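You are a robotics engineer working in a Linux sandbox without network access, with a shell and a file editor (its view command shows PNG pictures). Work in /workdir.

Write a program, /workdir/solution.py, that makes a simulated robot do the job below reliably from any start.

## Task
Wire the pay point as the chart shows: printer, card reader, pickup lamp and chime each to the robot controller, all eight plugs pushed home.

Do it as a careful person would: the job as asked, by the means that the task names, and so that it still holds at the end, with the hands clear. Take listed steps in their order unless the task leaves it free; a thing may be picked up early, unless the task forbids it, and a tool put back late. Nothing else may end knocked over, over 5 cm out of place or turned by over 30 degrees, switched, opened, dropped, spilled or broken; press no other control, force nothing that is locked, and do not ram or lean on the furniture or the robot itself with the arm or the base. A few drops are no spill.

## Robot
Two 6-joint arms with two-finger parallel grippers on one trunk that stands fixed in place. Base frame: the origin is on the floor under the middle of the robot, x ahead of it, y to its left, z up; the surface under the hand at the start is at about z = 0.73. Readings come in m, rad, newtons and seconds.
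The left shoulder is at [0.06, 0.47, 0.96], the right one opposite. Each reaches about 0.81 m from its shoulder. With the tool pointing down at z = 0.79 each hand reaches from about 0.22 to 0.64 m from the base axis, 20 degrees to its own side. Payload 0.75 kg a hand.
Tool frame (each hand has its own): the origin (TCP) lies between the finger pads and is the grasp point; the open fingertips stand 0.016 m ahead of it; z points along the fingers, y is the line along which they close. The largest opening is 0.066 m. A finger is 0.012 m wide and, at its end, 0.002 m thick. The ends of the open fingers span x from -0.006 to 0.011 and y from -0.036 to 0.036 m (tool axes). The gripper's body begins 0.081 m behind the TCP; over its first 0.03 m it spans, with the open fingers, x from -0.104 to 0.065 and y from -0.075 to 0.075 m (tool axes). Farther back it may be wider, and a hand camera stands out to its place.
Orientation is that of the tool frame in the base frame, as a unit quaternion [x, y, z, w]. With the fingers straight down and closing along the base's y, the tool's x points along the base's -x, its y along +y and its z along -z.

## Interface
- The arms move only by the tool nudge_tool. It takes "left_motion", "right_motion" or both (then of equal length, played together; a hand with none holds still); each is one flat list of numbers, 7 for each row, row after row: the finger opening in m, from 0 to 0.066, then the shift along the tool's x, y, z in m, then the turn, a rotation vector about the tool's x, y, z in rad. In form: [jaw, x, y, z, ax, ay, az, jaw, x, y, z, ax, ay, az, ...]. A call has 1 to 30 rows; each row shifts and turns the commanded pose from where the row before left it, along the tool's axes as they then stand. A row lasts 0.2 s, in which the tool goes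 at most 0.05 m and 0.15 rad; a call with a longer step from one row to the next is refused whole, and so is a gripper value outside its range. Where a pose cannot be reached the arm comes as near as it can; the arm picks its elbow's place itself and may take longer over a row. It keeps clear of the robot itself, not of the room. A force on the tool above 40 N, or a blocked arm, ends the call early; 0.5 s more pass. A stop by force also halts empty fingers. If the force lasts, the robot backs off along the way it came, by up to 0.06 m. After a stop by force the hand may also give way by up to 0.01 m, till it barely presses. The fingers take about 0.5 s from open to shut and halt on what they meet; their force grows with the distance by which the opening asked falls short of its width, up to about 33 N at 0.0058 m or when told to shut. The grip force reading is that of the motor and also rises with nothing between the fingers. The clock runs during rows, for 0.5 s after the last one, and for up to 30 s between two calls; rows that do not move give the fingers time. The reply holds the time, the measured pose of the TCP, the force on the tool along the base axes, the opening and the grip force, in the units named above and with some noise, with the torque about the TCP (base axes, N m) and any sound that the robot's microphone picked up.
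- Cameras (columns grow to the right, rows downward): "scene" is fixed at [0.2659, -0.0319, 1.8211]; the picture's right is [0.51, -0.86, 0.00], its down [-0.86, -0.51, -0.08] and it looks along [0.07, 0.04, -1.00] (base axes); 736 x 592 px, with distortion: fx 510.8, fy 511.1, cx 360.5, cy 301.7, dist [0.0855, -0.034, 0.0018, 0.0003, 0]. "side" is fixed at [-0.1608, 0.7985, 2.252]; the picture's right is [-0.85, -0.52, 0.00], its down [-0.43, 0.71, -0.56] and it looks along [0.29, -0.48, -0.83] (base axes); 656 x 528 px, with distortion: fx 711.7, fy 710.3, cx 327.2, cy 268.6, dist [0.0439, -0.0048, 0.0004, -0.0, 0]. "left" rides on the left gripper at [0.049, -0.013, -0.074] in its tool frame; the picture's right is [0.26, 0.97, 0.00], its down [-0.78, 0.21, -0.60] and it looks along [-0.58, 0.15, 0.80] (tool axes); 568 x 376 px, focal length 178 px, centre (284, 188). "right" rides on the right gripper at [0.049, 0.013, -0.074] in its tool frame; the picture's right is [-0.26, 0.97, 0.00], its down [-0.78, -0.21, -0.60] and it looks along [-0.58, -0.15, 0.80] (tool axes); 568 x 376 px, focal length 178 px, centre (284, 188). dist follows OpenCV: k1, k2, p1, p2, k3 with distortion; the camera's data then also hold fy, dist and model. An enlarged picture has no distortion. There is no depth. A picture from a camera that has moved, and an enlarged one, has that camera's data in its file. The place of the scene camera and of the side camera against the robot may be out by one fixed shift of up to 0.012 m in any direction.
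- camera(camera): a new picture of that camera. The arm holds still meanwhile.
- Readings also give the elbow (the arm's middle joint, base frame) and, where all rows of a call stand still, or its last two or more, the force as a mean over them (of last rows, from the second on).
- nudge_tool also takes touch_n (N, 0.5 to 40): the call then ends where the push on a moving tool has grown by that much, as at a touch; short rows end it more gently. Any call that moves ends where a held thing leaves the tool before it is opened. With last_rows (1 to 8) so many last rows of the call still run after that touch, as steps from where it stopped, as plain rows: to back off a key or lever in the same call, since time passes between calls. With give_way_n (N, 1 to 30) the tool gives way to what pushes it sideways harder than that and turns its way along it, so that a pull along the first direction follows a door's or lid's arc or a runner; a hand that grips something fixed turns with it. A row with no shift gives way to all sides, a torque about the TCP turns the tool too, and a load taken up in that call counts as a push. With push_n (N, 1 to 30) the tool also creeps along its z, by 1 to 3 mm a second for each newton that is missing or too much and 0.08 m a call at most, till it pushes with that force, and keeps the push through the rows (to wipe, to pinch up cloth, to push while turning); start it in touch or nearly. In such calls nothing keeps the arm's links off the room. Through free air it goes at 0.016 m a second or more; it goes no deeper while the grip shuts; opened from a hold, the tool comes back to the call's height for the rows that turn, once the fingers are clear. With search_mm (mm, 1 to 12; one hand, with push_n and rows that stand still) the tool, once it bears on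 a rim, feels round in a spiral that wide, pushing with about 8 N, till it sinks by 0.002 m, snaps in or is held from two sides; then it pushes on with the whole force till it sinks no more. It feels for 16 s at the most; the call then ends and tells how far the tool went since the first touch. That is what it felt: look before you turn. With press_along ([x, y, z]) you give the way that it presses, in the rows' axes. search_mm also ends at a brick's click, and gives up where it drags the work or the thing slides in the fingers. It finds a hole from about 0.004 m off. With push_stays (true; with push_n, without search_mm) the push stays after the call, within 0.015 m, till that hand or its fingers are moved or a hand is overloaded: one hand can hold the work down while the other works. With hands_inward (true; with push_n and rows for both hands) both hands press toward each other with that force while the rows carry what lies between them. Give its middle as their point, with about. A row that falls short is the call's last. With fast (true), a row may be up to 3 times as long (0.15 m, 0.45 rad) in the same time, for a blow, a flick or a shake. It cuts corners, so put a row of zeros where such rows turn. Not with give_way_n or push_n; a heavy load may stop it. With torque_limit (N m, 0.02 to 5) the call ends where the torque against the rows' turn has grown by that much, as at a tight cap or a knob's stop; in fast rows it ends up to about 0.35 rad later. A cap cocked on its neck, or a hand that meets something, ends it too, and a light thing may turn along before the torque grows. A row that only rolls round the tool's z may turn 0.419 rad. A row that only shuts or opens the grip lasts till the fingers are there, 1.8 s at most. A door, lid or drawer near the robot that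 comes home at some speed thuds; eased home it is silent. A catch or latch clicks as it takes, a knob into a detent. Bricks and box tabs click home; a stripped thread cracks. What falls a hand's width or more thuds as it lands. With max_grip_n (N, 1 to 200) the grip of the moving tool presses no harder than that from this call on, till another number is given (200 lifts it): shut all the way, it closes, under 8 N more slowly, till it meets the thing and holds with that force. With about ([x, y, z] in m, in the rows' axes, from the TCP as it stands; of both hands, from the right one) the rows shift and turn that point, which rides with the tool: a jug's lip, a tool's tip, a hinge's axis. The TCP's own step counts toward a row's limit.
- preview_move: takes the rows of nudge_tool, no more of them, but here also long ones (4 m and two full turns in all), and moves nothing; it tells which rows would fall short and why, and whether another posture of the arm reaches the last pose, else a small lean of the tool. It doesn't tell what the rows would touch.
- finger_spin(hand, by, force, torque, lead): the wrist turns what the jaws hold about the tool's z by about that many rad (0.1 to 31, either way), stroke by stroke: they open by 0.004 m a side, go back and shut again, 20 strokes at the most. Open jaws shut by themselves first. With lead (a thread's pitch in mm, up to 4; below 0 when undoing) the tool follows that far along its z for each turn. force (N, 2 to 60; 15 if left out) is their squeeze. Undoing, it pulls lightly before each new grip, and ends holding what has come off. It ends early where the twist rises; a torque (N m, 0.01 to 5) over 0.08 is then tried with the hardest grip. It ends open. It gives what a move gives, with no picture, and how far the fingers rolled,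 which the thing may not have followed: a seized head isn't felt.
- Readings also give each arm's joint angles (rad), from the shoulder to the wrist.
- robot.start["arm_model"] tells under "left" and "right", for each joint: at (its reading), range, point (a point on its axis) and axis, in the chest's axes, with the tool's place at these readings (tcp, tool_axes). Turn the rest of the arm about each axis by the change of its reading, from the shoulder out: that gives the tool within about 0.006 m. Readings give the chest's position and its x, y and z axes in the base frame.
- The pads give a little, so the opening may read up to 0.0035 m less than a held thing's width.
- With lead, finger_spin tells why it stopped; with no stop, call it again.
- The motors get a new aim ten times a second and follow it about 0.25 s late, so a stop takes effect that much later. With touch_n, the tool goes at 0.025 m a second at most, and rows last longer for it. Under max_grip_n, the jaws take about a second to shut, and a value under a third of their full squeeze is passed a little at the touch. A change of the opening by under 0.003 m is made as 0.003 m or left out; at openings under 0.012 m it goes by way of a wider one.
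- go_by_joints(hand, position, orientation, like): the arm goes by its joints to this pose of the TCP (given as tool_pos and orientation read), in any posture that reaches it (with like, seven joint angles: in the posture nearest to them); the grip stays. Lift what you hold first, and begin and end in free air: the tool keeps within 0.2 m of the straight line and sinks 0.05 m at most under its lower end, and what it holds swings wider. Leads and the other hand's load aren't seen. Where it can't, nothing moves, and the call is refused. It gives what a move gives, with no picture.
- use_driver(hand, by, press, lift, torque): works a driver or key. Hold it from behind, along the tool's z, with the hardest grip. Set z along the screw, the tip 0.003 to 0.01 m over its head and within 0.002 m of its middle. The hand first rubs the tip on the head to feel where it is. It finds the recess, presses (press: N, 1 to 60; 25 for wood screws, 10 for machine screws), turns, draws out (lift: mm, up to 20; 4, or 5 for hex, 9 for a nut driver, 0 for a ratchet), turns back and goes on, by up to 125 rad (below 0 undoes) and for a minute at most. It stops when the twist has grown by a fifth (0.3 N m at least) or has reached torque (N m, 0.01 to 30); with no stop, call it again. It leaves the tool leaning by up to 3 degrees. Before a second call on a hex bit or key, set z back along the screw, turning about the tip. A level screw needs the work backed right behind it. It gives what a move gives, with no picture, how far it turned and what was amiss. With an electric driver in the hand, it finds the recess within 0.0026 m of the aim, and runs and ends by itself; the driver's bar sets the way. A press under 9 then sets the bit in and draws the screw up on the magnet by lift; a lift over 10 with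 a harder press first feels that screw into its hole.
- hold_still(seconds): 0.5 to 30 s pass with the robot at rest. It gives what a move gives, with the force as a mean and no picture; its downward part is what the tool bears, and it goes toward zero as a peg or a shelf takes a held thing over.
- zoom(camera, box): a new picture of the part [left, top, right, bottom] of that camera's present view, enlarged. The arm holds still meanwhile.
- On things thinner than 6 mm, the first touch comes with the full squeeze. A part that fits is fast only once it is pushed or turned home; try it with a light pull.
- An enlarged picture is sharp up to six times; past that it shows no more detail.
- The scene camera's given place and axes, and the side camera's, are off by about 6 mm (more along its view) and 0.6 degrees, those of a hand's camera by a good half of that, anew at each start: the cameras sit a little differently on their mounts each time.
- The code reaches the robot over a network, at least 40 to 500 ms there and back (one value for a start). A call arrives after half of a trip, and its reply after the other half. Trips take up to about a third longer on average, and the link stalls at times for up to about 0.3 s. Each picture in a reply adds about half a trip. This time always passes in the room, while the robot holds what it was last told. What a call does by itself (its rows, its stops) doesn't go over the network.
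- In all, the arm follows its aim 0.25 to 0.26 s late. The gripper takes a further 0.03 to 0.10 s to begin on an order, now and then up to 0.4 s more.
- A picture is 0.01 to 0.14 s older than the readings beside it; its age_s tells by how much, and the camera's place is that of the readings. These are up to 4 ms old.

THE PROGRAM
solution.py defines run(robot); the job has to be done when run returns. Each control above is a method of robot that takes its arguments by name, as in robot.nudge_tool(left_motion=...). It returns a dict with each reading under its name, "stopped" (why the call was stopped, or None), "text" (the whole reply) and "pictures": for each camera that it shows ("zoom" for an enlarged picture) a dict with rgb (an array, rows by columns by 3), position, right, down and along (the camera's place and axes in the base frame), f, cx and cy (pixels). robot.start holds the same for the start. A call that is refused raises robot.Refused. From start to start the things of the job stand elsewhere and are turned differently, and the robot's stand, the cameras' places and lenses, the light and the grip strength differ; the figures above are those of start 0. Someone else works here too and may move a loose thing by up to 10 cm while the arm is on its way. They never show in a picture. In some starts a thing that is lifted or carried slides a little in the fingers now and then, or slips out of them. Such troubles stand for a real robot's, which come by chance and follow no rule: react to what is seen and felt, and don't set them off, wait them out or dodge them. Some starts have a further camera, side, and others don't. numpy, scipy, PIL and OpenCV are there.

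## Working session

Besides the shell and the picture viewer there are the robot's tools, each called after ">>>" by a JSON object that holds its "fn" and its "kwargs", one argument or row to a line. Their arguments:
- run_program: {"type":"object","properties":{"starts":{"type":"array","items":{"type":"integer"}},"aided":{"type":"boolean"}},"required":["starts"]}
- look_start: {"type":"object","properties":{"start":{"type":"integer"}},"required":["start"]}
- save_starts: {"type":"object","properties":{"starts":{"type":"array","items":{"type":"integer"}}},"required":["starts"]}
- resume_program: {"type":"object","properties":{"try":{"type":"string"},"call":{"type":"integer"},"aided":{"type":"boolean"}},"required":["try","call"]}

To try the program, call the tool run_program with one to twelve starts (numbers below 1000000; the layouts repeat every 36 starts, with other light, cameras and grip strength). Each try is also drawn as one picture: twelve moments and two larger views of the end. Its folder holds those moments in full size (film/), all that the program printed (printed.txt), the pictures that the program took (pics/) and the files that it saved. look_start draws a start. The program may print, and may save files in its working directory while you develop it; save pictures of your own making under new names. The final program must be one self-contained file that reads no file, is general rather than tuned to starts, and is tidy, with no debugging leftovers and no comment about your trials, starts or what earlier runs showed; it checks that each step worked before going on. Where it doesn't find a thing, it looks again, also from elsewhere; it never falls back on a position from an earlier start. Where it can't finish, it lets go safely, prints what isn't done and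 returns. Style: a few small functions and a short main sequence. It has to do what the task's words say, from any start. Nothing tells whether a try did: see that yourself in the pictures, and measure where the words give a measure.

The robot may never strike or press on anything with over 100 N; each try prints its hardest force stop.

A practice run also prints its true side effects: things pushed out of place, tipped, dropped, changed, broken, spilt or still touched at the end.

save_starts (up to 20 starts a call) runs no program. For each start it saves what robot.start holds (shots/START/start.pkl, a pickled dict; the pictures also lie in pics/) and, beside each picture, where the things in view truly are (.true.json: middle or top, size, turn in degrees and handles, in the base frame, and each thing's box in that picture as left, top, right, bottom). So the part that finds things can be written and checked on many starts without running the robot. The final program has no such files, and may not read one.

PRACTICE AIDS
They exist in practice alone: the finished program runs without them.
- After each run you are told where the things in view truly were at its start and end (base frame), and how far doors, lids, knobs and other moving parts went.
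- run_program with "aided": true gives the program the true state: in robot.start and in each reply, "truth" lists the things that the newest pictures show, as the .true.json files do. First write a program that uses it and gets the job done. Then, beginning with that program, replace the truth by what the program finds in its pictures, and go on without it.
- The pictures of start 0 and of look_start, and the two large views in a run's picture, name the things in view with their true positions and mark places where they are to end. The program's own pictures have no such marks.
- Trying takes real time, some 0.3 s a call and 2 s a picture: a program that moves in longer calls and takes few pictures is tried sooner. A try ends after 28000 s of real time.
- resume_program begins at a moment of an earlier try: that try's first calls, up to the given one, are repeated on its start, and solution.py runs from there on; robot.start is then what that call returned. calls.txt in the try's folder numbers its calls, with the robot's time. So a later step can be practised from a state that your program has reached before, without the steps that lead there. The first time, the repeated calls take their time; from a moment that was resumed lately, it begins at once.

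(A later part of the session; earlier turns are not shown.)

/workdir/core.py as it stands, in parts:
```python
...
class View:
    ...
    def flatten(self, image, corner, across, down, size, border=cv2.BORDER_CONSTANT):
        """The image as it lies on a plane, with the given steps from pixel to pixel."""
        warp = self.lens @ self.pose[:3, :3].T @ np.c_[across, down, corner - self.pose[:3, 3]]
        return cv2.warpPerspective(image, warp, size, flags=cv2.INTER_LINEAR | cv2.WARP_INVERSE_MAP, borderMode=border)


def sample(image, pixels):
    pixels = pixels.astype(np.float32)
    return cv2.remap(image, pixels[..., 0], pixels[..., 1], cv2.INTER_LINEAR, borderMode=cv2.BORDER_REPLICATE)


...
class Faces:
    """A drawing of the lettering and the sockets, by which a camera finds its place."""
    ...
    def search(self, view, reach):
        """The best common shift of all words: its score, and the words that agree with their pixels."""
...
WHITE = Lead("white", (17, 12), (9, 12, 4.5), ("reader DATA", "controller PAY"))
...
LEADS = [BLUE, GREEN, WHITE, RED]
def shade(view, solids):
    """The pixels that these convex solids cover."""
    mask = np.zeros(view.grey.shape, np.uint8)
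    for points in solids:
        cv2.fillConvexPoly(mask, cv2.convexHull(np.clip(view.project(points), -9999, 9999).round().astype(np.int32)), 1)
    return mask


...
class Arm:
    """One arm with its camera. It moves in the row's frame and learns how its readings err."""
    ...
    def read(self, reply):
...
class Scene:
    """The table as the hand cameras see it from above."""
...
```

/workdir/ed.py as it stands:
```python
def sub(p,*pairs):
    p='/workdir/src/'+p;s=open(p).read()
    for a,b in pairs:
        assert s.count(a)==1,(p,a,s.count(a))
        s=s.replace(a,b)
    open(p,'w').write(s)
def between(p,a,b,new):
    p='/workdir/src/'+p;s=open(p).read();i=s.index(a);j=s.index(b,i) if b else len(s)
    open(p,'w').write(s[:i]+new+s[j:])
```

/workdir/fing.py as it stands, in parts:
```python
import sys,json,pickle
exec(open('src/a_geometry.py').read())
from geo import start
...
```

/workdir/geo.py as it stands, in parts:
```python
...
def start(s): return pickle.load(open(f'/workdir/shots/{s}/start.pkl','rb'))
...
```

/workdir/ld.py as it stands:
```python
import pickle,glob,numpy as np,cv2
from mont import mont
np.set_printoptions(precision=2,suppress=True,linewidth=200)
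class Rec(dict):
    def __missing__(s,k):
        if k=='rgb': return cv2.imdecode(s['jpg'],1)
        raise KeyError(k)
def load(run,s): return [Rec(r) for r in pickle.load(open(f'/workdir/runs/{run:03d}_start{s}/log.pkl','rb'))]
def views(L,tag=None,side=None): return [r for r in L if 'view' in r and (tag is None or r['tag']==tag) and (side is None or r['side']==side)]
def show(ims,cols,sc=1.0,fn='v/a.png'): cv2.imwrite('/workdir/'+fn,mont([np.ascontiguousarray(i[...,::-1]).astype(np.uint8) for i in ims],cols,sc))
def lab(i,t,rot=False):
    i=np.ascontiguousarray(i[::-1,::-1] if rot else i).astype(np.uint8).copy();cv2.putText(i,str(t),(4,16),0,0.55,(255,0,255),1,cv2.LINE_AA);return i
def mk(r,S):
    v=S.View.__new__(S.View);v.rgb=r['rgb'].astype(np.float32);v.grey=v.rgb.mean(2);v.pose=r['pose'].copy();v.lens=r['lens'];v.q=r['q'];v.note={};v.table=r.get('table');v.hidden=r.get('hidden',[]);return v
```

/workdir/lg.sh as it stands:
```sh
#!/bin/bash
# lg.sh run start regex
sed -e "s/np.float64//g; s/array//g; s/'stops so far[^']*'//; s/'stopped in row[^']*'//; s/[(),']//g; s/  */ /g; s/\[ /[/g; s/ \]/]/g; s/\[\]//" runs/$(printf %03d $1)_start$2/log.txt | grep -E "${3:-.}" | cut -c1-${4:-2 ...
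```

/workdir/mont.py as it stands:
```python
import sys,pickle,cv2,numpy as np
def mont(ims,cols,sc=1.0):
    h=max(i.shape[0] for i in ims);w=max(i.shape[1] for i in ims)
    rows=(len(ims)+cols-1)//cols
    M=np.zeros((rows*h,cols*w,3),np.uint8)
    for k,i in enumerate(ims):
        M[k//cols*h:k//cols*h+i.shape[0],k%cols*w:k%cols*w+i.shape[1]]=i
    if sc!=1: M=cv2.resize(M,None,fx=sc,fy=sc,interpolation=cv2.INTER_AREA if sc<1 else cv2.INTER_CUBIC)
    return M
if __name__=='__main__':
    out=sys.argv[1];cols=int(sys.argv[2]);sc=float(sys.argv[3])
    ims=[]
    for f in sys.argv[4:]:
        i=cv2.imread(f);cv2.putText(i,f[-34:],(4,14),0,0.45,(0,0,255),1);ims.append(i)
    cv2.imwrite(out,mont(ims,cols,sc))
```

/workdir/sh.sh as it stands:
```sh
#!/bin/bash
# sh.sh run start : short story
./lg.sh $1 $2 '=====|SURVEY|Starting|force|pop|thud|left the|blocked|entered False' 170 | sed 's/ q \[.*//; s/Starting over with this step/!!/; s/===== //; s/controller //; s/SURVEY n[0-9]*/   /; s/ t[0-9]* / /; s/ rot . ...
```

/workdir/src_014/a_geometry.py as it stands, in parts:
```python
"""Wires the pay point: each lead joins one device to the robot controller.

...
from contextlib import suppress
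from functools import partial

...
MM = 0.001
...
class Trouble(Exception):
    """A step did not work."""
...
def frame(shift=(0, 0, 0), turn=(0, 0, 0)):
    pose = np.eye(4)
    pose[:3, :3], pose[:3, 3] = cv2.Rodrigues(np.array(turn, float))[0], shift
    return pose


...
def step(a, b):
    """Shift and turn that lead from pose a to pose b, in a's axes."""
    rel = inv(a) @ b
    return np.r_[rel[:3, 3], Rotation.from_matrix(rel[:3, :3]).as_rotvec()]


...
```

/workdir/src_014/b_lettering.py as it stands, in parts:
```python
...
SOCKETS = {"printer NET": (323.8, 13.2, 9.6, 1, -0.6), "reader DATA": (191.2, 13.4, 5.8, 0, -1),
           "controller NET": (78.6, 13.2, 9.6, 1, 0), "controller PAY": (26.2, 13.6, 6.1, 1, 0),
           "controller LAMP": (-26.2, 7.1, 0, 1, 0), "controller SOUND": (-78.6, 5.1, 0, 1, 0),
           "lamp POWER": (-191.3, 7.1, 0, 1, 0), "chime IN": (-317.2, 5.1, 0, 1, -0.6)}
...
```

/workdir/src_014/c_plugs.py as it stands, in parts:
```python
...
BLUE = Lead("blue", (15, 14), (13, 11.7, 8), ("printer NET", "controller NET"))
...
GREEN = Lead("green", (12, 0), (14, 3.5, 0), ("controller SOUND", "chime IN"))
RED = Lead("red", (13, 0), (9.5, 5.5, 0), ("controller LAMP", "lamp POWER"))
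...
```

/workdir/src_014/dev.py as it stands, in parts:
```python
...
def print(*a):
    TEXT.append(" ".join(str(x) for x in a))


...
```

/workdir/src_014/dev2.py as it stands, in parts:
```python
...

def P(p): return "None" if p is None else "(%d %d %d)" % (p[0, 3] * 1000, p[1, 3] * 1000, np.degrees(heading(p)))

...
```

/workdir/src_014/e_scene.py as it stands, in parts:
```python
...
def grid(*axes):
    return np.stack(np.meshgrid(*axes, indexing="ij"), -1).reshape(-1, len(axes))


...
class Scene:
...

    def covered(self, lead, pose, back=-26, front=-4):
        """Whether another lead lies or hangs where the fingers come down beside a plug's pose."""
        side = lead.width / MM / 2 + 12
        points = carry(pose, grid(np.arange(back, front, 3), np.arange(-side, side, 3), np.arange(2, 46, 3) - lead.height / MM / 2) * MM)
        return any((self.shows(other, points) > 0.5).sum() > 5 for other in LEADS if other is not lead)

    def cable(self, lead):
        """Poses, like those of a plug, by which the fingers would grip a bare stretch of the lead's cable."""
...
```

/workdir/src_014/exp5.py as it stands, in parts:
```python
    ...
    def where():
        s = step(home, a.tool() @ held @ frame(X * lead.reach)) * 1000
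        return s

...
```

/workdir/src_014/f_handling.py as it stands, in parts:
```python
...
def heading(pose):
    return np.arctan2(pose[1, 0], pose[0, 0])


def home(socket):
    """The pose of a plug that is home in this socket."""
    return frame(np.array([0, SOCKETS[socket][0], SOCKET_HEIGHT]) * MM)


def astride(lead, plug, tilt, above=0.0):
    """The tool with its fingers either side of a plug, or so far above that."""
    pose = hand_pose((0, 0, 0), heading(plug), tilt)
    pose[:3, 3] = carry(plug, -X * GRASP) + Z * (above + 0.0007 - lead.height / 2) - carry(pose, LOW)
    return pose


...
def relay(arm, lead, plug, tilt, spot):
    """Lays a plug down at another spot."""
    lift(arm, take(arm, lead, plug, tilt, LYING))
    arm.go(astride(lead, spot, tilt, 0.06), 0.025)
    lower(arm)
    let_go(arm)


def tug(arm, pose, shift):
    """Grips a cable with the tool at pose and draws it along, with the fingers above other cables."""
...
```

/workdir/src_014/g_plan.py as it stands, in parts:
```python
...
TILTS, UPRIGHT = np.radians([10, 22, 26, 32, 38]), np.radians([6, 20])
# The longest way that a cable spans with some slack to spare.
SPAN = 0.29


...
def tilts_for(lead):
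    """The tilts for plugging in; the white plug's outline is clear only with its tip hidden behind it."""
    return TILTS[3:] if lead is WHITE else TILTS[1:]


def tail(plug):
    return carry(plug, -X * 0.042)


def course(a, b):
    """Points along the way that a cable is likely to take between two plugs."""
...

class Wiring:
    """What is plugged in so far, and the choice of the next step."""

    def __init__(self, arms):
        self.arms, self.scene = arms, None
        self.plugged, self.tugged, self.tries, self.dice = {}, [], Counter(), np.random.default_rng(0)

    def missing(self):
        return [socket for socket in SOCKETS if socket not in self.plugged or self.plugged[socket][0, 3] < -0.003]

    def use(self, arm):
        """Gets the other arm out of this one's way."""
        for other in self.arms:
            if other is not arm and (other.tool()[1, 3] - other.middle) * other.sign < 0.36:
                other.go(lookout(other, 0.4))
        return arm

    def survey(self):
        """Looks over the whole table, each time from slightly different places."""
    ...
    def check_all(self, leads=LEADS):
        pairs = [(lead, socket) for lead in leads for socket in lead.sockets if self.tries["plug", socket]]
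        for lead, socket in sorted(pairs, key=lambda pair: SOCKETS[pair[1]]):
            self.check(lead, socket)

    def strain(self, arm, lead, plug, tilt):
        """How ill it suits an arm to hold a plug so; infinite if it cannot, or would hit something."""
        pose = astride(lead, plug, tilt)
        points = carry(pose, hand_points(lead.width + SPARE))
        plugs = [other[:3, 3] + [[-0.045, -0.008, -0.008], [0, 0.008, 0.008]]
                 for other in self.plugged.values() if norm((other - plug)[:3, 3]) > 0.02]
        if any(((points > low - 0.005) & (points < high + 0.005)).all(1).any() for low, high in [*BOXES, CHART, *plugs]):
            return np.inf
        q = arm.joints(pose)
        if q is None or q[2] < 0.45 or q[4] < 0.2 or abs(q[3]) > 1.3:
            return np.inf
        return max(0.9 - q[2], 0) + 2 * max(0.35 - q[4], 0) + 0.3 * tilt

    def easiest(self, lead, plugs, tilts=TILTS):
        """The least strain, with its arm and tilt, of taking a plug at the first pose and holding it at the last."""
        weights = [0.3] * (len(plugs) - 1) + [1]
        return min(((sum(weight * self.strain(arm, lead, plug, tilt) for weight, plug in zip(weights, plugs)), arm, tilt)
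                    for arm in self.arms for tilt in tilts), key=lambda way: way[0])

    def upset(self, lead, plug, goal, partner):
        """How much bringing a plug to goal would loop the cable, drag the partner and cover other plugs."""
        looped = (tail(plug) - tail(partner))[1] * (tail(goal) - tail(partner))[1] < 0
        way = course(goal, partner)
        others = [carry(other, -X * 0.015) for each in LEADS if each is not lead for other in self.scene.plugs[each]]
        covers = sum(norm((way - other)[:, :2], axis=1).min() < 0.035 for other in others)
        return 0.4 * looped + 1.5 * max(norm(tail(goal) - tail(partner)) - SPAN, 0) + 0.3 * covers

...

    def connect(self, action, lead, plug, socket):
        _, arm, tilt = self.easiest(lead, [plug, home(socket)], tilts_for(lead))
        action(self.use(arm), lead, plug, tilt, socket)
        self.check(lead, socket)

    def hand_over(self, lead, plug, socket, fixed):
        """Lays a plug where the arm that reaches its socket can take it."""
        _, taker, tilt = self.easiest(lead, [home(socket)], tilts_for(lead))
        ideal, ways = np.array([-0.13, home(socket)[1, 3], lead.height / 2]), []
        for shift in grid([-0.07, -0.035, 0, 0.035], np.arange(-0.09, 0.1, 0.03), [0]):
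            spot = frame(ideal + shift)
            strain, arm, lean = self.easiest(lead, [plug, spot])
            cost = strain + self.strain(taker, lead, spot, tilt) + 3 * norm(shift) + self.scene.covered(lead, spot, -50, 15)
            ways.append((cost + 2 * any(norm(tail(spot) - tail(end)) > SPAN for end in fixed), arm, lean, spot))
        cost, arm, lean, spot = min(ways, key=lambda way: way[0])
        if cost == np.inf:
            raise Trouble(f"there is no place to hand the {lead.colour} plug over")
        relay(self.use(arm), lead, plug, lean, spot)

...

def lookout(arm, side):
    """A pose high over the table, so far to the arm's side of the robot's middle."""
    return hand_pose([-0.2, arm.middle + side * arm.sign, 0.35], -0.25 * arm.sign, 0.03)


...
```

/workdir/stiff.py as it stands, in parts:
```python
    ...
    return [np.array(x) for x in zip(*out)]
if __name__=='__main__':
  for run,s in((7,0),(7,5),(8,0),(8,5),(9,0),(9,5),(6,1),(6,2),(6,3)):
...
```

View /workdir/v/a.png

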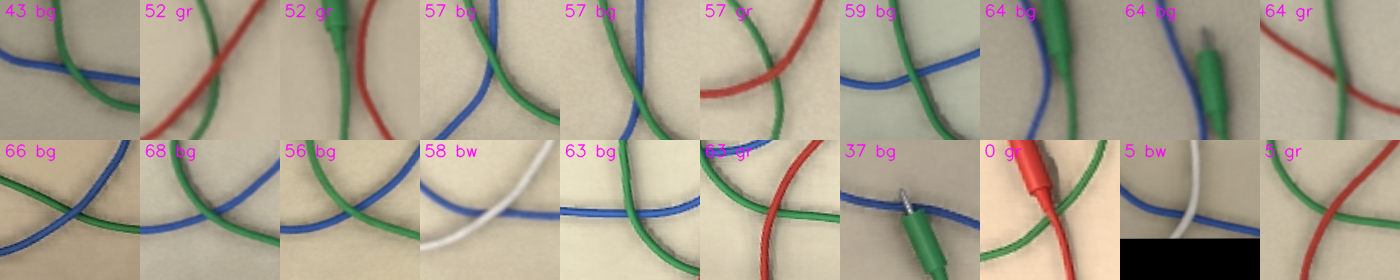

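```bash
cd /workdir && cat > t16.py <<'E'
# layering by vision
from ld import *
import core as S,sys,glob,itertools,time
from core import *
def score(sc,top,bottom):
    turns=np.linspace(0,np.pi,24,endpoint=False)
    steps=(np.c_[np.cos(turns),np.sin(turns)][:,None]*np.arange(7,14,2)[:,None]).reshape(-1,2)
    out=[]
    for view,maps in sc.views:
        upper,lower=maps[top],maps[bottom]
        near=[cv2.dilate(np.nan_to_num(m),np.ones((k,k)))>0.5 for m,k in((upper,13 if top is WHITE else 1),(lower,17))]
        px=np.argwhere(near[0]&near[1]&(lower<0.3))
        if not len(px): out.append(0);continue
        sides=[sample(np.nan_to_num(lower),px[:,None,::-1]+s*steps).reshape(len(px),24,-1).mean(-1) for s in(-1,1)]
        out.append(int((np.minimum(*sides).max(1)-lower[tuple(px.T)]>0.45).sum()))
    return out
for run,s in [(14,x) for x in (39,43,52,57,59,64,66,68,56,58,63,37)]+[(13,0),(13,5)]:
    L=load(run,s);R=views(L,'survey')[:4];V=[mk(r,S) for r in R];sc=Scene(V);t=time.time()
    print(s,*['%s>%s %s'%(a.colour[0],b.colour[0],r) for a,b in itertools.permutations(LEADS,2) for r in [score(sc,a,b)] if any(r)],'%.1f'%(time.time()-t))
E
python t16.py
```

```text
39 0.1
43 g>b [21, 0, 22, 0] 0.1
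52 b>w [1, 0, 1, 4] r>g [12, 1, 0, 0] 0.1
57 g>b [12, 5, 11, 0] r>g [8, 5, 0, 0] 0.1
59 g>b [14, 13, 20, 0] 0.1
64 g>r [3, 0, 0, 0] 0.1
66 b>g [18, 0, 23, 0] 0.1
68 b>g [0, 3, 0, 0] g>b [14, 11, 16, 0] 0.1
56 g>b [16, 0, 19, 0] 0.1
58 g>b [10, 0, 11, 22] w>b [0, 0, 15, 22] 0.1
63 b>g [0, 2, 0, 0] g>b [16, 15, 15, 0] r>g [19, 12, 17, 0] 0.1
37 g>b [3, 0, 2, 0] 0.1
0 r>g [15, 8, 0, 0] 0.1
5 w>b [29, 0, 23, 0] r>g [12, 11, 11, 0] 0.1
```

```bash
cd /workdir && ./sh.sh 14 66 130 | tail -12; python t10.py 14 66:3,66:4,66:5,66:6,66:12,63:5,63:6,63:10 >/dev/null
```

```text
 HEARD 744 nudge_tool [heard: pop]
    g:-188 42 98 r:-99 -5 1
plug_in n764 R green -188 42 98 SOUND tilt 22
    r:-6 10 72
tug n816 R -153 -118 -100 [-0.12 0.06 0.]
 STOP 828 stopped in row 13 R hand: the arm was blocked; the commanded pose is now the measured one
 HEARD 828 nudge_tool [heard: pop]
!!: the R hand was stopped: stopped in row 13 right hand: the arm was blocked; the commanded pose is now the measured one.
    g:-65 -62 16C r:-20 -39 17
plug_in n852 R red -20 -39 17 LAMP tilt 22
    g:-76 -90 22
plug_in n897 R green -76 -90 22 SOUND tilt 22
```

View /workdir/v/a.png

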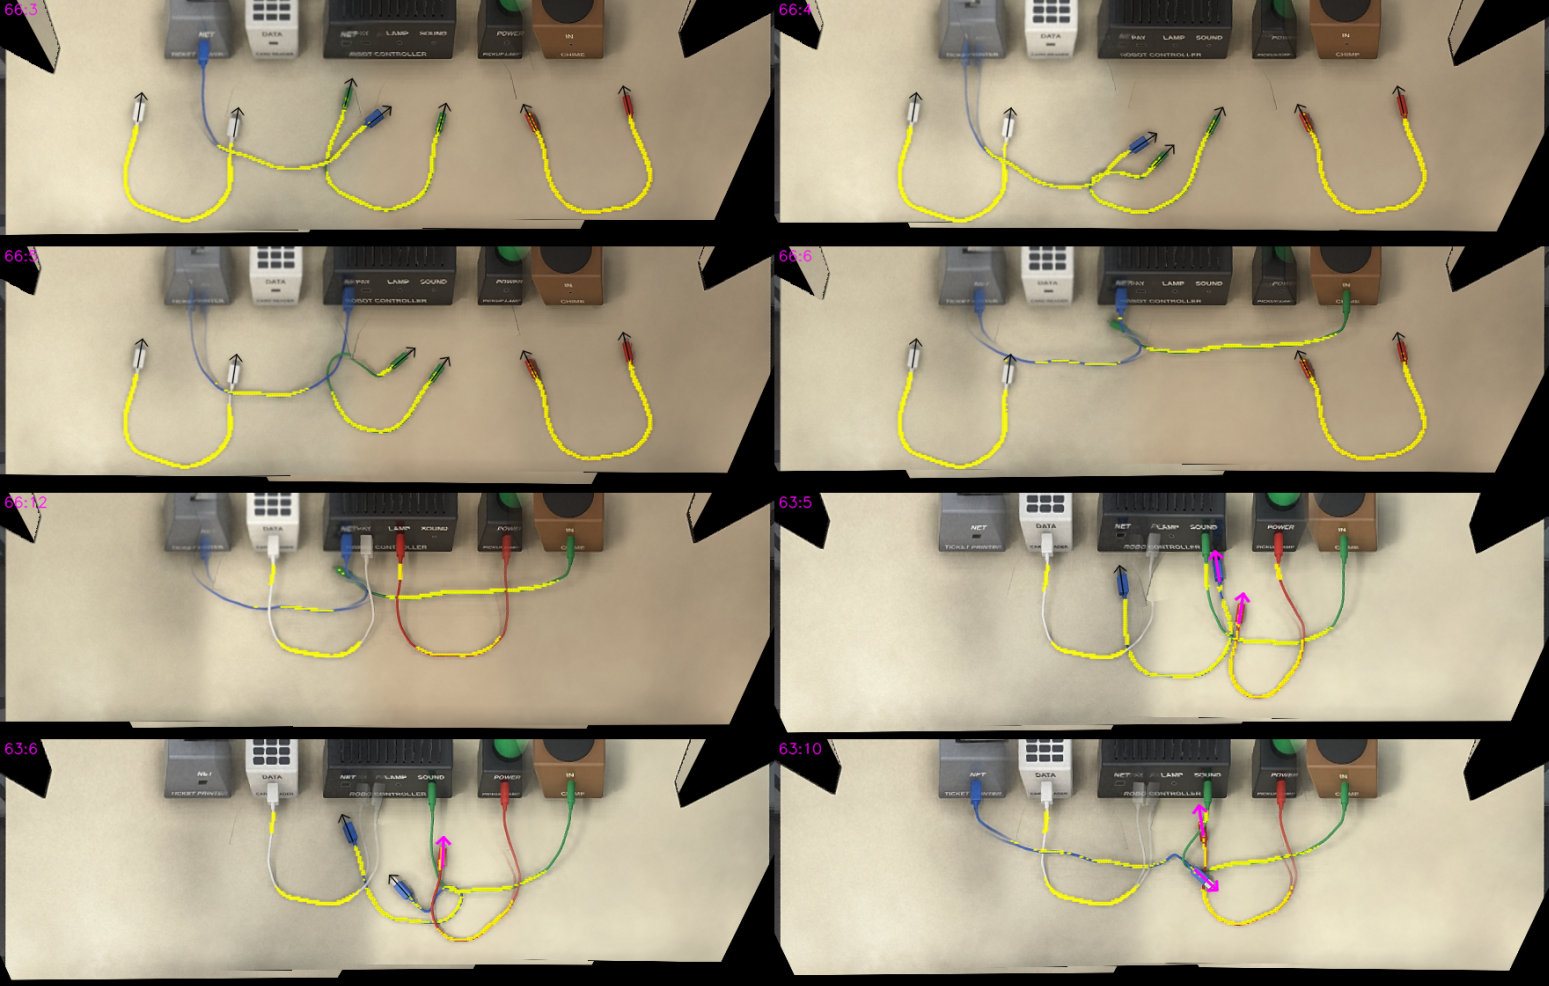

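```bash
cd /workdir && cat build.sh ed.py && cat > src/f_forecast.py <<'E'


# ---------------------------------------------------------------- looking ahead

# The length of a cable, and the longest way that it spans with some slack to spare.
CABLE, SPAN = 0.335, 0.29
# A lead is pictured by its two ends, the left one first: each is a plug's (x, y, heading).
HOMES = [tuple((0, SOCKETS[socket][0] * MM, 0) for socket in lead.sockets) for lead in LEADS]
# Leads whose sockets alternate: they cross in the end anyway.
NEIGHBOURS = {BLUE, WHITE}, {GREEN, RED}


def end_of(plug):
    return plug[0, 3], plug[1, 3], heading(plug)


def lying(lead, end):
    return frame([*end[:2], lead.height / 2], Z * end[2])


@cache
def behind(end, length=0.042):
    """A point on a plug's axis; unless told otherwise, where the cable leaves it."""
    return np.array([end[0] - length * np.cos(end[2]), end[1] - length * np.sin(end[2])])


@cache
def course(a, b):
    """Points along the way that a lead is likely to take between two ends."""
    bow = 0.042 + 0.56 * np.sqrt(max(CABLE ** 2 - norm(behind(a) - behind(b)) ** 2, 0))
    knots, t = (behind(a), behind(a, bow), behind(b, bow), behind(b)), np.linspace(0, 1, 40)[:, None]
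    cable = sum(share * t ** i * (1 - t) ** (3 - i) * knot for i, (share, knot) in enumerate(zip((1, 3, 3, 1), knots)))
    return np.r_[cable, [behind(end, length) for end in (a, b) for length in (0, 0.02)]]


@cache
def follow(ends, side, goal):
    """A lead's ends once one is at goal and has dragged the other along, and how much that loops or strains it."""
    other = ends[1 - side]
    gap, fixed = behind(goal) - behind(other), any(other in homes for homes in HOMES)
    excess = max(norm(gap) - SPAN, 0)
    if excess and not fixed:
        turn = np.interp(excess, [0, 0.03], [other[2], -0.85 * np.sign(gap[1])])
        other = *(behind(other) + gap * excess / norm(gap) - behind((0, 0, turn))), turn
    looped = np.interp(-gap[1] if side else gap[1], [-0.02, 0.06], [5, 0])
    return (other, goal) if side else (goal, other), looped + excess * (40 if fixed else 1.5)


@cache
def crossings(ends, after, theirs):
    """Which of a lead's ends pass an end of another lead, and whether the two leads lie apart afterwards."""
    before, after, theirs = ([behind(end)[1] for end in pair] for pair in (ends, after, theirs))
    passing = [any((old - y) * (new - y) < 0 for y in theirs) for old, new in zip(before, after)]
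    return passing, min(after) > max(theirs) or max(after) < min(theirs)


class Forecast:
    """Reckons how much the leads will be in each other's way, whichever plug is moved next.

    A layout holds the ends of all leads; a pile holds pairs of leads, of which the first lies on the second.
    """

    def __init__(self, scene, plugs):
        self.scene, self.pile = scene, scene.pile()
        self.layout = tuple(tuple(end_of(plugs[socket]) if socket in plugs else end for socket, end in zip(lead.sockets, homes))
                            for lead, homes in zip(LEADS, HOMES))
        self.cover, self.rest = cache(self.cover), cache(self.rest)

    def cover(self, lead, end, other, theirs):
        """How likely it is that another lead is in the way of gripping a plug."""
        if theirs in self.layout:
            return self.scene.covered(lead, lying(lead, end), others=[other])
        return np.interp(norm(course(*theirs) - behind(end, 0.015), axis=1).min(), [0.015, 0.035, 0.07], [1, 0.25, 0])

    def move(self, layout, pile, index, side, goal):
        """The cost of bringing one end to goal, and of all the wiring after that."""
        lead, ends = LEADS[index], layout[index]
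        after, cost = follow(ends, side, goal)
        for other, theirs in zip(LEADS, layout):
            if other is not lead:
                passing, apart = crossings(ends, after, theirs)
                cost += 2 * self.cover(lead, ends[side], other, theirs)
                # A plug that is carried over a lead which lies on its own cable hooks the two together.
                if (other, lead) in pile:
                    cost += (0.4 if {lead, other} in NEIGHBOURS else 4) * (passing[side] + 0.25 * passing[1 - side])
                if apart:
                    pile = pile - {(lead, other), (other, lead)}
                elif passing[side]:
                    pile = pile | {(lead, other)}
        return cost + self.rest((*layout[:index], after, *layout[index + 1:]), pile)

    def rest(self, layout, pile):
        """The cost of plugging in all loose ends in the best order."""
        return min((self.move(layout, pile, index, side, goal) for index, homes in enumerate(HOMES)
                    for side, goal in enumerate(homes) if layout[index][side] != goal), default=0)

    def regret(self, lead, socket, pose=None):
        """What it adds to the cost if the plug for this socket goes to pose, or else home, right now."""
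        index, side = LEADS.index(lead), lead.sockets.index(socket)
        goal = HOMES[index][side] if pose is None else end_of(pose)
        return self.move(self.layout, self.pile, index, side, goal) - self.rest(self.layout, self.pile)
E
python - <<'E'
from ed import *
sub('src/a_geometry.py',("from functools import partial","from functools import cache, partial\nfrom itertools import permutations"))
sub('src/e_scene.py',('''    def covered(self, lead, pose, back=-26, front=-4):''','''    def covered(self, lead, pose, back=-26, front=-4, others=LEADS):'''),
('''for other in LEADS if other is not lead)

''','''for other in others if other is not lead)

    def breaks(self, upper, lower):
        """In how many pixels one lead breaks the line of another."""
        turns, count = np.linspace(0, np.pi, 24, endpoint=False), 0
        steps = (np.c_[np.cos(turns), np.sin(turns)][:, None] * np.arange(7, 14, 2)[:, None]).reshape(-1, 2)
        for _, maps in self.views:
            line = np.nan_to_num(maps[lower])
            above = cv2.dilate(np.nan_to_num(maps[upper]), np.ones((13, 13) if upper is WHITE else (1, 1))) > 0.5
            gaps = np.argwhere(above & (maps[lower] < 0.3) & (cv2.dilate(line, np.ones((17, 17))) > 0.5))
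            if len(gaps):
                sides = [sample(line, gaps[:, None, ::-1] + way * steps).reshape(len(gaps), 24, -1).mean(-1) for way in (-1, 1)]
                count += (np.minimum(*sides).max(1) - line[tuple(gaps.T)] > 0.45).sum()
        return count

    def pile(self):
        """The pairs of leads of which the first lies on the second."""
        counts = {pair: self.breaks(*pair) for pair in permutations(LEADS, 2)}
        return frozenset(pair for pair, count in counts.items() if count > 2 + counts[pair[::-1]] / 3)

'''))
E
python --version
```

```text
#!/bin/bash
# build.sh [dev|expN.py]: core.py is the final program; with an argument, solution.py gets the logging too
cd /workdir/src; cat a_geometry.py b_lettering.py c_plugs.py d_arm.py e_scene.py f_handling.py g_plan.py > ../core.py
if [ -z "$1" ]; then cp ../core.py ../solution.py; elif [ "$1" = dev ]; then cat ../core.py dev.py dev2.py > ../solution.py; else cat ../core.py dev.py dev2.py $1 > ../solution.py; fi
def sub(p,*pairs):
    p='/workdir/src/'+p;s=open(p).read()
    for a,b in pairs:
        assert s.count(a)==1,(p,a,s.count(a))
        s=s.replace(a,b)
    open(p,'w').write(s)
def between(p,a,b,new):
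    p='/workdir/src/'+p;s=open(p).read();i=s.index(a);j=s.index(b,i) if b else len(s)
    open(p,'w').write(s[:i]+new+s[j:])
Python 3.13.15Traceback (most recent call last):
  File "<stdin>", line 2, in <module>
  File "/workdir/ed.py", line 2, in sub
    p='/workdir/src/'+p;s=open(p).read()
                          ~~~~^^^
FileNotFoundError: [Errno 2] No such file or directory: '/workdir/src/src/a_geometry.py'
```

```bash
cd /workdir && sed -i 's/f_handling.py g_plan.py/f_handling.py f_forecast.py g_plan.py/' build.sh && python - <<'E'
from ed import *
sub('a_geometry.py',("from functools import partial","from functools import cache, partial\nfrom itertools import permutations"))
sub('e_scene.py',('''    def covered(self, lead, pose, back=-26, front=-4):''','''    def covered(self, lead, pose, back=-26, front=-4, others=LEADS):'''),
('''for other in LEADS if other is not lead)

''','''for other in others if other is not lead)

    def breaks(self, upper, lower):
        """In how many pixels one lead breaks the line of another."""
        turns, count = np.linspace(0, np.pi, 24, endpoint=False), 0
        steps = (np.c_[np.cos(turns), np.sin(turns)][:, None] * np.arange(7, 14, 2)[:, None]).reshape(-1, 2)
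        for _, maps in self.views:
            line = np.nan_to_num(maps[lower])
            above = cv2.dilate(np.nan_to_num(maps[upper]), np.ones((13, 13) if upper is WHITE else (1, 1))) > 0.5
            gaps = np.argwhere(above & (maps[lower] < 0.3) & (cv2.dilate(line, np.ones((17, 17))) > 0.5))
            if len(gaps):
                sides = [sample(line, gaps[:, None, ::-1] + way * steps).reshape(len(gaps), 24, -1).mean(-1) for way in (-1, 1)]
                count += (np.minimum(*sides).max(1) - line[tuple(gaps.T)] > 0.45).sum()
        return count

    def pile(self):
        """The pairs of leads of which the first lies on the second."""
        counts = {pair: self.breaks(*pair) for pair in permutations(LEADS, 2)}
        return frozenset(pair for pair, count in counts.items() if count > 2 + counts[pair[::-1]] / 3)

'''))
sub('g_plan.py',('''# The longest way that a cable spans with some slack to spare.
SPAN = 0.29
''',''),
("self.arms, self.scene = arms, None","self.arms, self.scene, self.loose, self.forecast = arms, None, {}, None"),
(" or abs(q[3]) > 1.3:"," or abs(q[3]) > 2.2:"),
("2 * max(0.35 - q[4], 0) + 0.3 * tilt","2 * max(0.35 - q[4], 0) + 0.5 * max(abs(q[3]) - 1.2, 0) + 0.3 * tilt"))
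between('g_plan.py','def tail(plug):','class Wiring','''def tail(plug):
    return behind(end_of(plug))


''')
between('g_plan.py','    def upset(self','    def connect','''    def share_out(self):
        """Tells the plugs on the table their sockets, so that no cable crosses itself."""
        self.loose = {}
        for lead in LEADS:
            free = [socket for socket in lead.sockets if socket not in self.plugged]
            plugs = sorted(self.scene.plugs[lead][:len(free)], key=lambda plug: -tail(plug)[1])
            if len(plugs) < len(free):
                free.sort(key=lambda socket: sum(abs(home(socket) - plug)[1, 3] for plug in plugs))
            self.loose.update(zip(free, plugs))
        self.forecast = Forecast(self.scene, self.loose)

    def detour(self, lead, plug, socket):
        """The strain that it adds if the hand which takes a plug where it lies also has to plug it in."""
        direct, best = (self.easiest(lead, poses, tilts_for(lead))[0] for poses in ([plug, home(socket)], [home(socket)]))
        return direct - best if direct < np.inf else np.inf

    def parking(self, lead, socket):
        """The best spot to lay a plug down on the way to its socket, with its cost."""
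        ideal, best = np.array([-0.13, home(socket)[1, 3], lead.height / 2]), (np.inf, None)
        spots = [frame(ideal + shift) for shift in grid([-0.07, -0.035, 0, 0.035], np.arange(-0.12, 0.13, 0.03), [0])]
        costs = [self.forecast.regret(lead, socket, spot) + self.scene.covered(lead, spot, -50, 15) + 2 * norm(spot[:3, 3] - ideal)
                 for spot in spots]
        for cost, spot in sorted(zip(costs, spots), key=lambda way: way[0]):
            if cost < best[0]:
                cost += 0.5 * self.easiest(lead, [self.loose[socket], spot])[0] + min(self.detour(lead, spot, socket) * 1.5, 1)
                best = min(best, (cost, spot), key=lambda way: way[0])
        return best

    def options(self, lead, socket):
        """The steps that would get a socket its plug: cost, name and action."""
        plug, draw_out = self.loose.get(socket), partial(self.draw_out, lead, socket)
        if socket in self.plugged:
            yield -4, "push", partial(self.connect, push_again, lead, self.plugged[socket], socket)
        elif plug is None:
            yield 0.5 if set(lead.sockets) & set(self.plugged) else -2, "fetch", draw_out
        elif self.easiest(lead, [plug])[0] == np.inf:
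            yield -3, "free", draw_out
        else:
            direct = self.detour(lead, plug, socket) < (np.inf if self.tries["move", socket] else 0.5)
            cost, spot = self.parking(lead, socket)
            move, covered = cost + (0.5 if direct else -0.2), self.scene.covered(lead, plug)
            plug_now = self.forecast.regret(lead, socket) if direct else np.inf
            yield plug_now + 0.6 * covered, "plug", partial(self.connect, plug_in, lead, plug, socket)
            yield move + 0.6 * covered, "move", partial(self.park, lead, plug, spot)
            yield min(plug_now, move, 3) + 1.8 * (not covered), "free", draw_out

''')
between('g_plan.py','    def hand_over(self','def lookout','''    def park(self, lead, plug, spot):
        _, arm, tilt = self.easiest(lead, [plug, spot])
        relay(self.use(arm), lead, plug, tilt, spot)

    def holds(self, lead, plug, partners):
        """Where the lead's cable can be gripped: bare stretches first, near the plug or else far from its partner."""
        def rank(spot):
            ends = [-norm(spot[:2, 3] - tail(partner)) for partner in partners] if plug is None else [norm(spot[:2, 3] - tail(plug))]
            tried = sum(norm((spot - other)[:3, 3]) < 0.025 for other in self.tugged)
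            return sum(ends) + 2 * max(spot[0, 3] + 0.06, 0) + 0.1 * tried

        spots = sorted(self.scene.cable(lead), key=rank)[:180:3]
        return sorted(spots, key=partial(self.scene.covered, lead))

    def draw_out(self, lead, socket):
        """Draws a plug that is hidden, covered or hard to get at into the open by its cable."""
        plug, mate = self.loose.get(socket), lead.sockets[socket == lead.sockets[0]]
        partners = [plugs[mate] for plugs in (self.loose, self.plugged) if mate in plugs]
        for spot in self.holds(lead, plug, partners):
            if self.easiest(lead, [spot], UPRIGHT)[0] == np.inf:
                continue
            end = frame([spot[0, 3] + 0.09, *spot[1:3, 3]]) if plug is None else plug
            leash = max(CABLE - 0.03 - norm(spot[:2, 3] - tail(end)), norm(spot[:2, 3] - tail(home(mate))))
            ways = []
            for shift in grid([0, -0.04, -0.08, -0.12], [-0.06, 0, 0.06], [0])[np.arange(12) != 1]:
                way, after = [frame(shift * share) @ spot for share in (0.25, 0.5, 0.75, 1)], frame(shift) @ end
                strain, arm, tilt = self.easiest(lead, [spot, way[1], way[3]], UPRIGHT)
                taut = mate in self.plugged and norm(way[3][:2, 3] - tail(home(mate))) > leash
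                if strain < np.inf and not taut and way[3][0, 3] > -0.28:
                    cost = (0.4 * sum(self.scene.covered(lead, pose) for pose in way) + self.scene.covered(lead, after, -35, 10)
                            + 0.6 * self.forecast.regret(lead, socket, after) + min(self.easiest(lead, [after])[0], 2)
                            + 5 * abs(after[0, 3] + 0.11) + 4 * abs(shift[1]) + 0.2 * self.dice.random())
                    ways.append((cost, arm, tilt, shift))
            if ways:
                _, arm, tilt, shift = min(ways, key=lambda way: way[0])
                self.tugged.append(spot)
                return tug(self.use(arm), astride(lead, spot, tilt), shift)
        raise Trouble(f"there is no stretch of the {lead.colour} cable to take it by")

    def advance(self):
        """Looks over the table and takes the best next step."""
        self.survey()
        self.check_all([lead for lead in LEADS
                        if len(self.scene.plugs[lead]) + sum(socket in self.plugged for socket in lead.sockets) != 2])
        self.share_out()
        steps = [(cost + 0.7 * self.tries[name, socket], name, socket, action) for lead in LEADS for socket in lead.sockets
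                 if socket in self.missing() for cost, name, action in self.options(lead, socket)]
        if steps:
            _, name, socket, action = min(steps, key=lambda option: option[0])
            self.tries[name, socket] += 1
            action()


''')
E
sed -i 's/wrap(Wiring, "draw_out".*/wrap(Wiring, "draw_out", before=lambda w, lead, s: print("DRAW", s, P(w.loose.get(s))))\nwrap(Wiring, "share_out", lambda r, w: print("PILE", *sorted(a.colour[0] + ">" + b.colour[0] for a, b in w.forecast.pile), "rest %.2f" % w.forecast.rest(w.forecast.layout, w.forecast.pile)))/' src/dev2.py
./build.sh dev
cat > t12.py <<'E'
# offline planner check on logged first surveys: t12.py run start[:survey],...
from ld import *
import core as S,sys,time,geo
from core import *
F=Faces()
def P(p): return "None" if p is None else "(%d %d %d)" % (p[0, 3] * 1000, p[1, 3] * 1000, np.degrees(heading(p)))
S.plug_in=lambda a,l,p,t,s: print('      plug_in',a.side,P(p),s,int(np.degrees(t)))
S.relay=lambda a,l,p,t,s: print('      relay',a.side,P(p),P(s),int(np.degrees(t)))
S.tug=lambda a,p,s: print('      tug',a.side,P(p),s)
Wiring.use=lambda w,a:a;Wiring.check=lambda *a:None
def setup(run,item):
    s,k=(list(map(int,item.split(':')))+[0])[:2]
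    class R_: start=geo.start(0)
    R=views(load(run,s),'survey')[4*k:4*k+4];V=[mk(r,S) for r in R];arms=[]
    for k in (0,2):
        r=R[k];a=Arm(R_,r['side'],F);a.belief,a.cov,a.mount=r['belief'].copy(),r['cov'].copy(),r['mount'];arms.append(a)
    w=Wiring(arms);w.scene=Scene(V);return w
def story(f,layout,pile):
    out=[]
    while True:
        M=[(f.move(layout,pile,i,j,g),i,j,g) for i,h in enumerate(HOMES) for j,g in enumerate(h) if layout[i][j]!=g]
        if not M: return ' '.join(out)
        c,i,j,g=min(M);seen=[];rest=f.rest;f.rest=lambda l,p:seen.append((l,p)) or 0
        now=f.move(layout,pile,i,j,g);f.rest=rest;layout,pile=seen[0]
        out.append(LEADS[i].colour[0]+'LR'[j]+('(%.1f)'%now if now>0.05 else ''))
if __name__=='__main__':
  for item in sys.argv[2].split(','):
    w=setup(int(sys.argv[1]),item);t=time.time();w.share_out();f=w.forecast
    O=sorted([(c,n,s,a) for l in LEADS for s in l.sockets for c,n,a in w.options(l,s)],key=lambda o:o[0])
    print(item,'%.1fs'%(time.time()-t),*sorted(a.colour[0]+'>'+b.colour[0] for a,b in f.pile),'|',story(f,f.layout,f.pile),'|',*['%s %s %.2f;'%(o[1],o[2].replace('controller ','').split()[-1]+'p'*('printer' in o[2]),o[0]) for o in O[:4]],end='')
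    t=time.time()
    try:O[0][3]()
    except Trouble as e: print(e)
    if time.time()-t>3: print('        %.1fs'%(time.time()-t))
E
python t12.py 14 63,52,57,58,66,37,39,43,59,64,68,56; python t12.py 13 0,5
```

```text
63 15.5s g>b r>g | gL wL bL(1.3) bR rL(0.6) gR(0.4) wR(0.6) rR | plug SOUND 0.00; plug DATA 0.00; move NET 0.23; plug NETp 0.23;      plug_in right (-70 -37 2) controller SOUND 22
52 10.8s b>w r>g | bR wR(0.1) wL rR gL(0.4) rL(0.2) bL(1.5) gR(1.8) | free PAY -3.00; free LAMP -3.00; move POWER -0.77; move IN -0.76;      tug left (-72 214 -160) [-0.12  0.06  0.  ]
57 8.4s g>b r>g | gL bL(0.2) bR wR(0.7) rL(0.2) wL(2.0) gR(0.4) rR(0.5) | free DATA -3.00; free LAMP -3.00; move PAY -1.91; move NETp -1.08;      tug left (-72 438 150) [-0.12 -0.06  0.  ]
58 15.3s g>b w>b | bR rR gR(0.3) gL wR wL(0.1) bL(0.3) rL(1.1) | move LAMP -0.70; move IN -0.20; plug NET 0.00; plug POWER 0.00;      relay right (-77 -139 -10) (-200 -116 0) 10
66 10.6s b>g | bR gR(0.2) gL wR(0.2) wL bL(2.4) rL(0.6) rR(1.5) | free LAMP -3.00; free POWER -3.00; move NETp -1.59; move PAY -1.42;      tug right (-72 -262 -160) [-0.12 -0.06  0.  ]
37 17.1s g>b | bR gR(0.2) gL wR(0.2) wL bL(0.7) rL(1.7) rR(1.0) | move LAMP -1.40; move POWER -0.87; move NET -0.03; plug IN 0.00;      relay right (-146 -152 13) (-200 -26 0) 10
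39 11.0s | bR gL wR(0.2) bL(0.5) wL(1.5) rL(0.1) rR gR(0.5) | free LAMP -3.00; free POWER -3.00; move PAY -2.04; move NETp -1.13;      tug right (-76 -231 -160) [-0.08  0.06  0.  ]
43 9.6s g>b | gR(0.1) gL bL(0.1) bR wR(0.6) wL(1.6) rL(0.6) rR(1.6) | free LAMP -3.00; free POWER -3.00; move IN -1.26; move PAY -1.14;      tug right (-76 -254 -170) [-0.08  0.06  0.  ]
59 15.9s g>b | bL(1.2) bR gR(0.1) gL wR(0.7) wL(2.0) rR | free POWER -3.00; move NETp -2.82; move PAY -2.05; fetch LAMP -2.00;      tug right (-87 -383 150) [-0.12  0.06  0.  ]
64 11.4s g>r | bR gL wR(0.2) wL bL(0.9) rL(0.1) rR gR(0.4) | free LAMP -3.00; move PAY -0.93; move NET -0.05; move NETp 0.01;      tug right (-99 -365 140) [-0.12 -0.06  0.  ]
68 11.9s g>b | gL gR wR(0.1) wL bL(2.1) bR(2.0) rL(0.7) rR(1.5) | free LAMP -3.00; move PAY -2.42; move NETp -2.36; move IN -1.25;      tug right (-132 -262 -150) [-0.12  0.    0.  ]
56 13.1s g>b | rL(0.1) rR gR(0.9) gL(1.8) bR(0.2) wR(0.3) bL(0.4) wL(1.2) | move LAMP -1.65; move SOUND -1.47; move IN -1.43; move PAY -0.80;      relay right (-124 -169 3) (-165 -26 0) 10
0 15.0s r>g | bR wR(0.2) wL bL(2.4) rL(0.1) rR gL(0.3) gR(0.3) | move PAY -2.21; move NETp -1.63; move LAMP -0.55; free PAY -0.41;      relay left (-122 292 -38) (-165 116 0) 10
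5 10.4s r>g w>b | bL(0.5) gL wL(0.7) bR rL(0.8) gR(0.4) wR(0.9) rR | move PAY -0.85; move NETp -0.64; move LAMP -0.26; plug NETp 0.00;      relay left (-145 127 -5) (-200 -33 0) 32
```

```bash
cd /workdir && cat > t17.py <<'E'
# predicted course against the next survey
from ld import *
import core as S,sys,re
from core import *
run=int(sys.argv[1]);ims=[]
def ends_of(line):
    D={}
    for l in LEADS:
        m=re.search(l.colour[0]+r':((?:\([-\d ]+\)C?)*)',line)
        D[l]=sorted([(int(a)*MM,int(b)*MM,np.radians(int(c))) for a,b,c in re.findall(r'\((-?\d+) (-?\d+) (-?\d+)\)',m.group(1))],key=lambda e:-behind(e)[1])
    return D
for item in sys.argv[2].split(','):
    s,k=map(int,item.split(':'))
    T=[t for t in open(f'runs/{run:03d}_start{s}/log.txt').read().split('\n') if t.startswith(('SURVEY','====='))]
    idx=[i for i,t in enumerate(T) if t.startswith('SURVEY')][k];E=ends_of(T[idx]);act=T[idx+1]
    lead=[l for l in LEADS if ' '+l.colour+' ' in act][0];i=LEADS.index(lead)
    ps=[(int(a)*MM,int(b)*MM,np.radians(int(c))) for a,b,c in re.findall(r'\((-?\d+) (-?\d+) (-?\d+)\)',act)]
    e=E[lead]
    if 'relay' in act: goal=ps[1];side=int(np.argmin([abs(x[1]-ps[0][1]) for x in e])) if len(e)==2 else int(abs(goal[1]-HOMES[i][1][1])<abs(goal[1]-HOMES[i][0][1]))
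    else: side=int(lead.sockets[1] in act);goal=HOMES[i][side]
    if len(e)==1: e=[e[0],HOMES[i][1]] if side==0 else [HOMES[i][0],e[0]]
    after,c=follow(tuple(e),side,goal)
    R=views(load(run,s),'survey')[4*k+4:4*k+8];V=[mk(r,S) for r in R]
    res=0.0015;corner=np.array([0.05,0.55,0.003]);size=(700,220)
    im=np.zeros((size[1],size[0],3),np.float32);w=np.zeros(im.shape[:2],np.float32)+1e-6
    for v in V:
        ok=v.flatten((1-shade(v,v.hidden)).astype(np.float32),corner,-Y*res,-X*res,size)
        ok=ok*(np.exp(-((corner[1]-np.arange(size[0])*res-v.pose[1,3])/0.08)**2)+1e-20);ok=np.where(ok>0,ok+1e-5,0);im+=v.flatten(v.rgb,corner,-Y*res,-X*res,size)*ok[...,None];w+=ok
    im=(im/w[...,None]).clip(0,255).astype(np.uint8)
    for p in course(*after): cv2.circle(im,tuple(((corner[:2]-p)[::-1]/res*16).round().astype(int).tolist()),20,(255,0,255),-1,cv2.LINE_AA,4)
    ims.append(lab(im,item))
show(ims,3,0.75)
E
python t17.py 14 39:2,39:3,39:4,39:5,43:2,43:3,43:4,43:5,68:1,68:2,68:3,68:4,56:0,56:1,56:2,56:3,66:7,66:10
```

```text
Traceback (most recent call last):
  File "/workdir/t17.py", line 16, in <module>
    lead=[l for l in LEADS if ' '+l.colour+' ' in act][0];i=LEADS.index(lead)
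         ~~~~~~~~~~~~~~~~~~~~~~~~~~~~~~~~~~~~~~~~~~~~~^^^
IndexError: list index out of range
```

View /workdir/v/a.png

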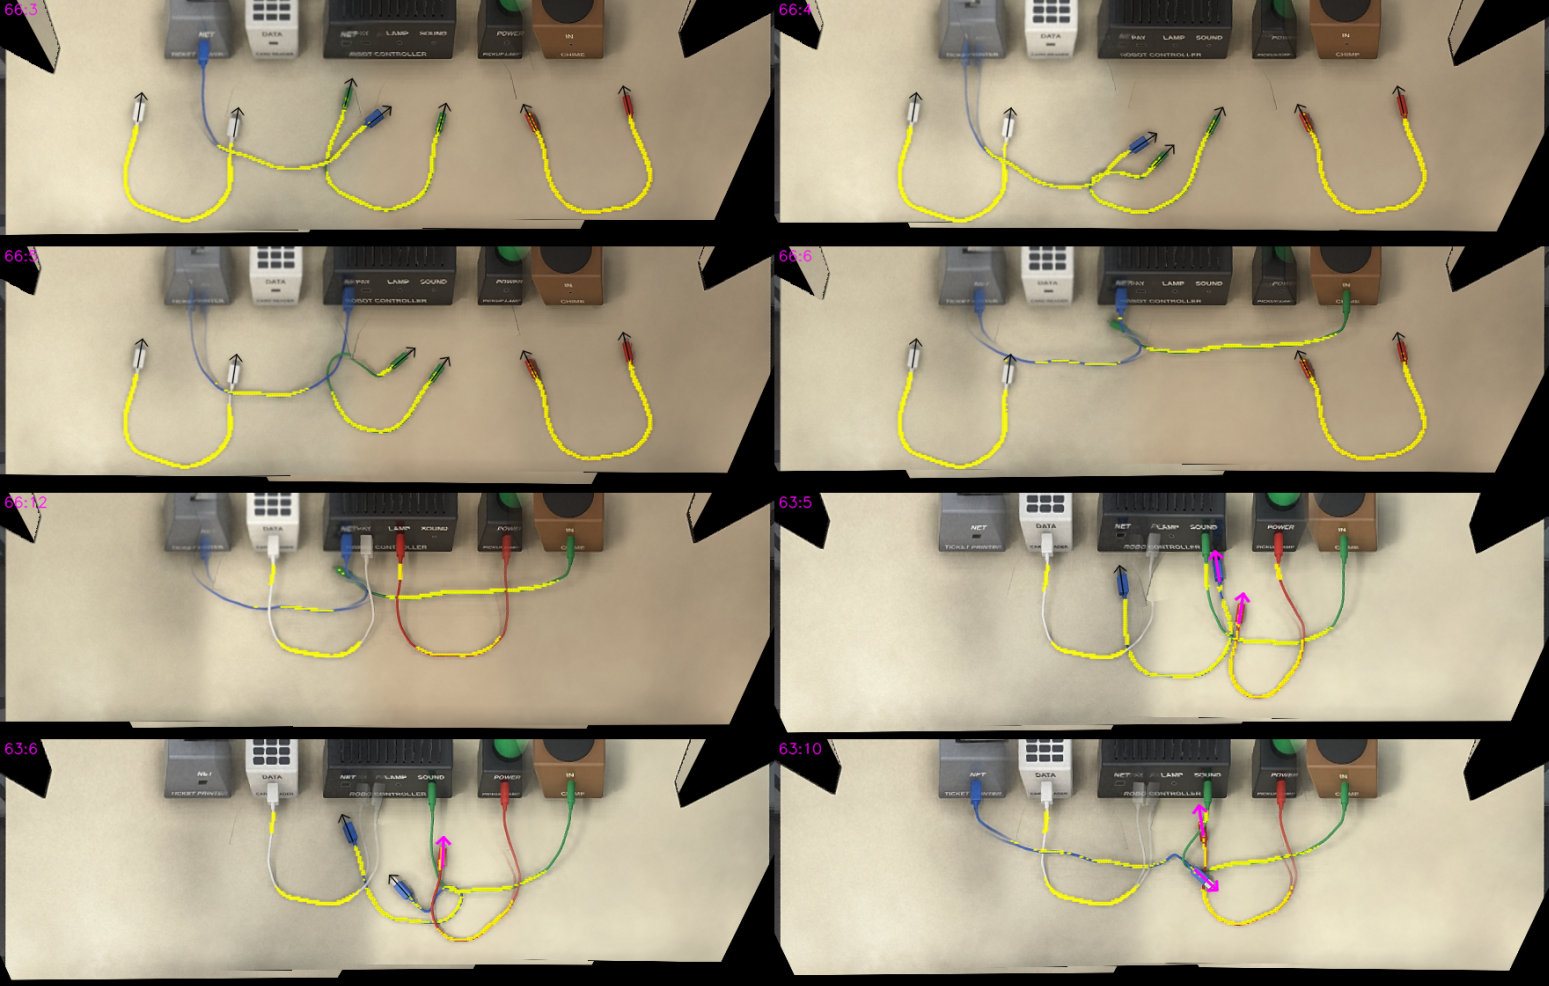

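```bash
cd /workdir && sed -i "s/^    lead=\[l for l in LEADS if ' '/    if 'tug' in act: continue\n&/" t17.py && sed -i 's/show(ims,3,0.75)/show(ims[:15],3,0.7)/' t17.py && python t17.py 14 39:2,39:3,39:4,39:5,39:6,43:2,43:3,43:4,43:5,68:1,68:2,68:3,68:4,56:0,56:1,56:2,56:3,66:7,66:10 && echo ok
```

```text
ok
```

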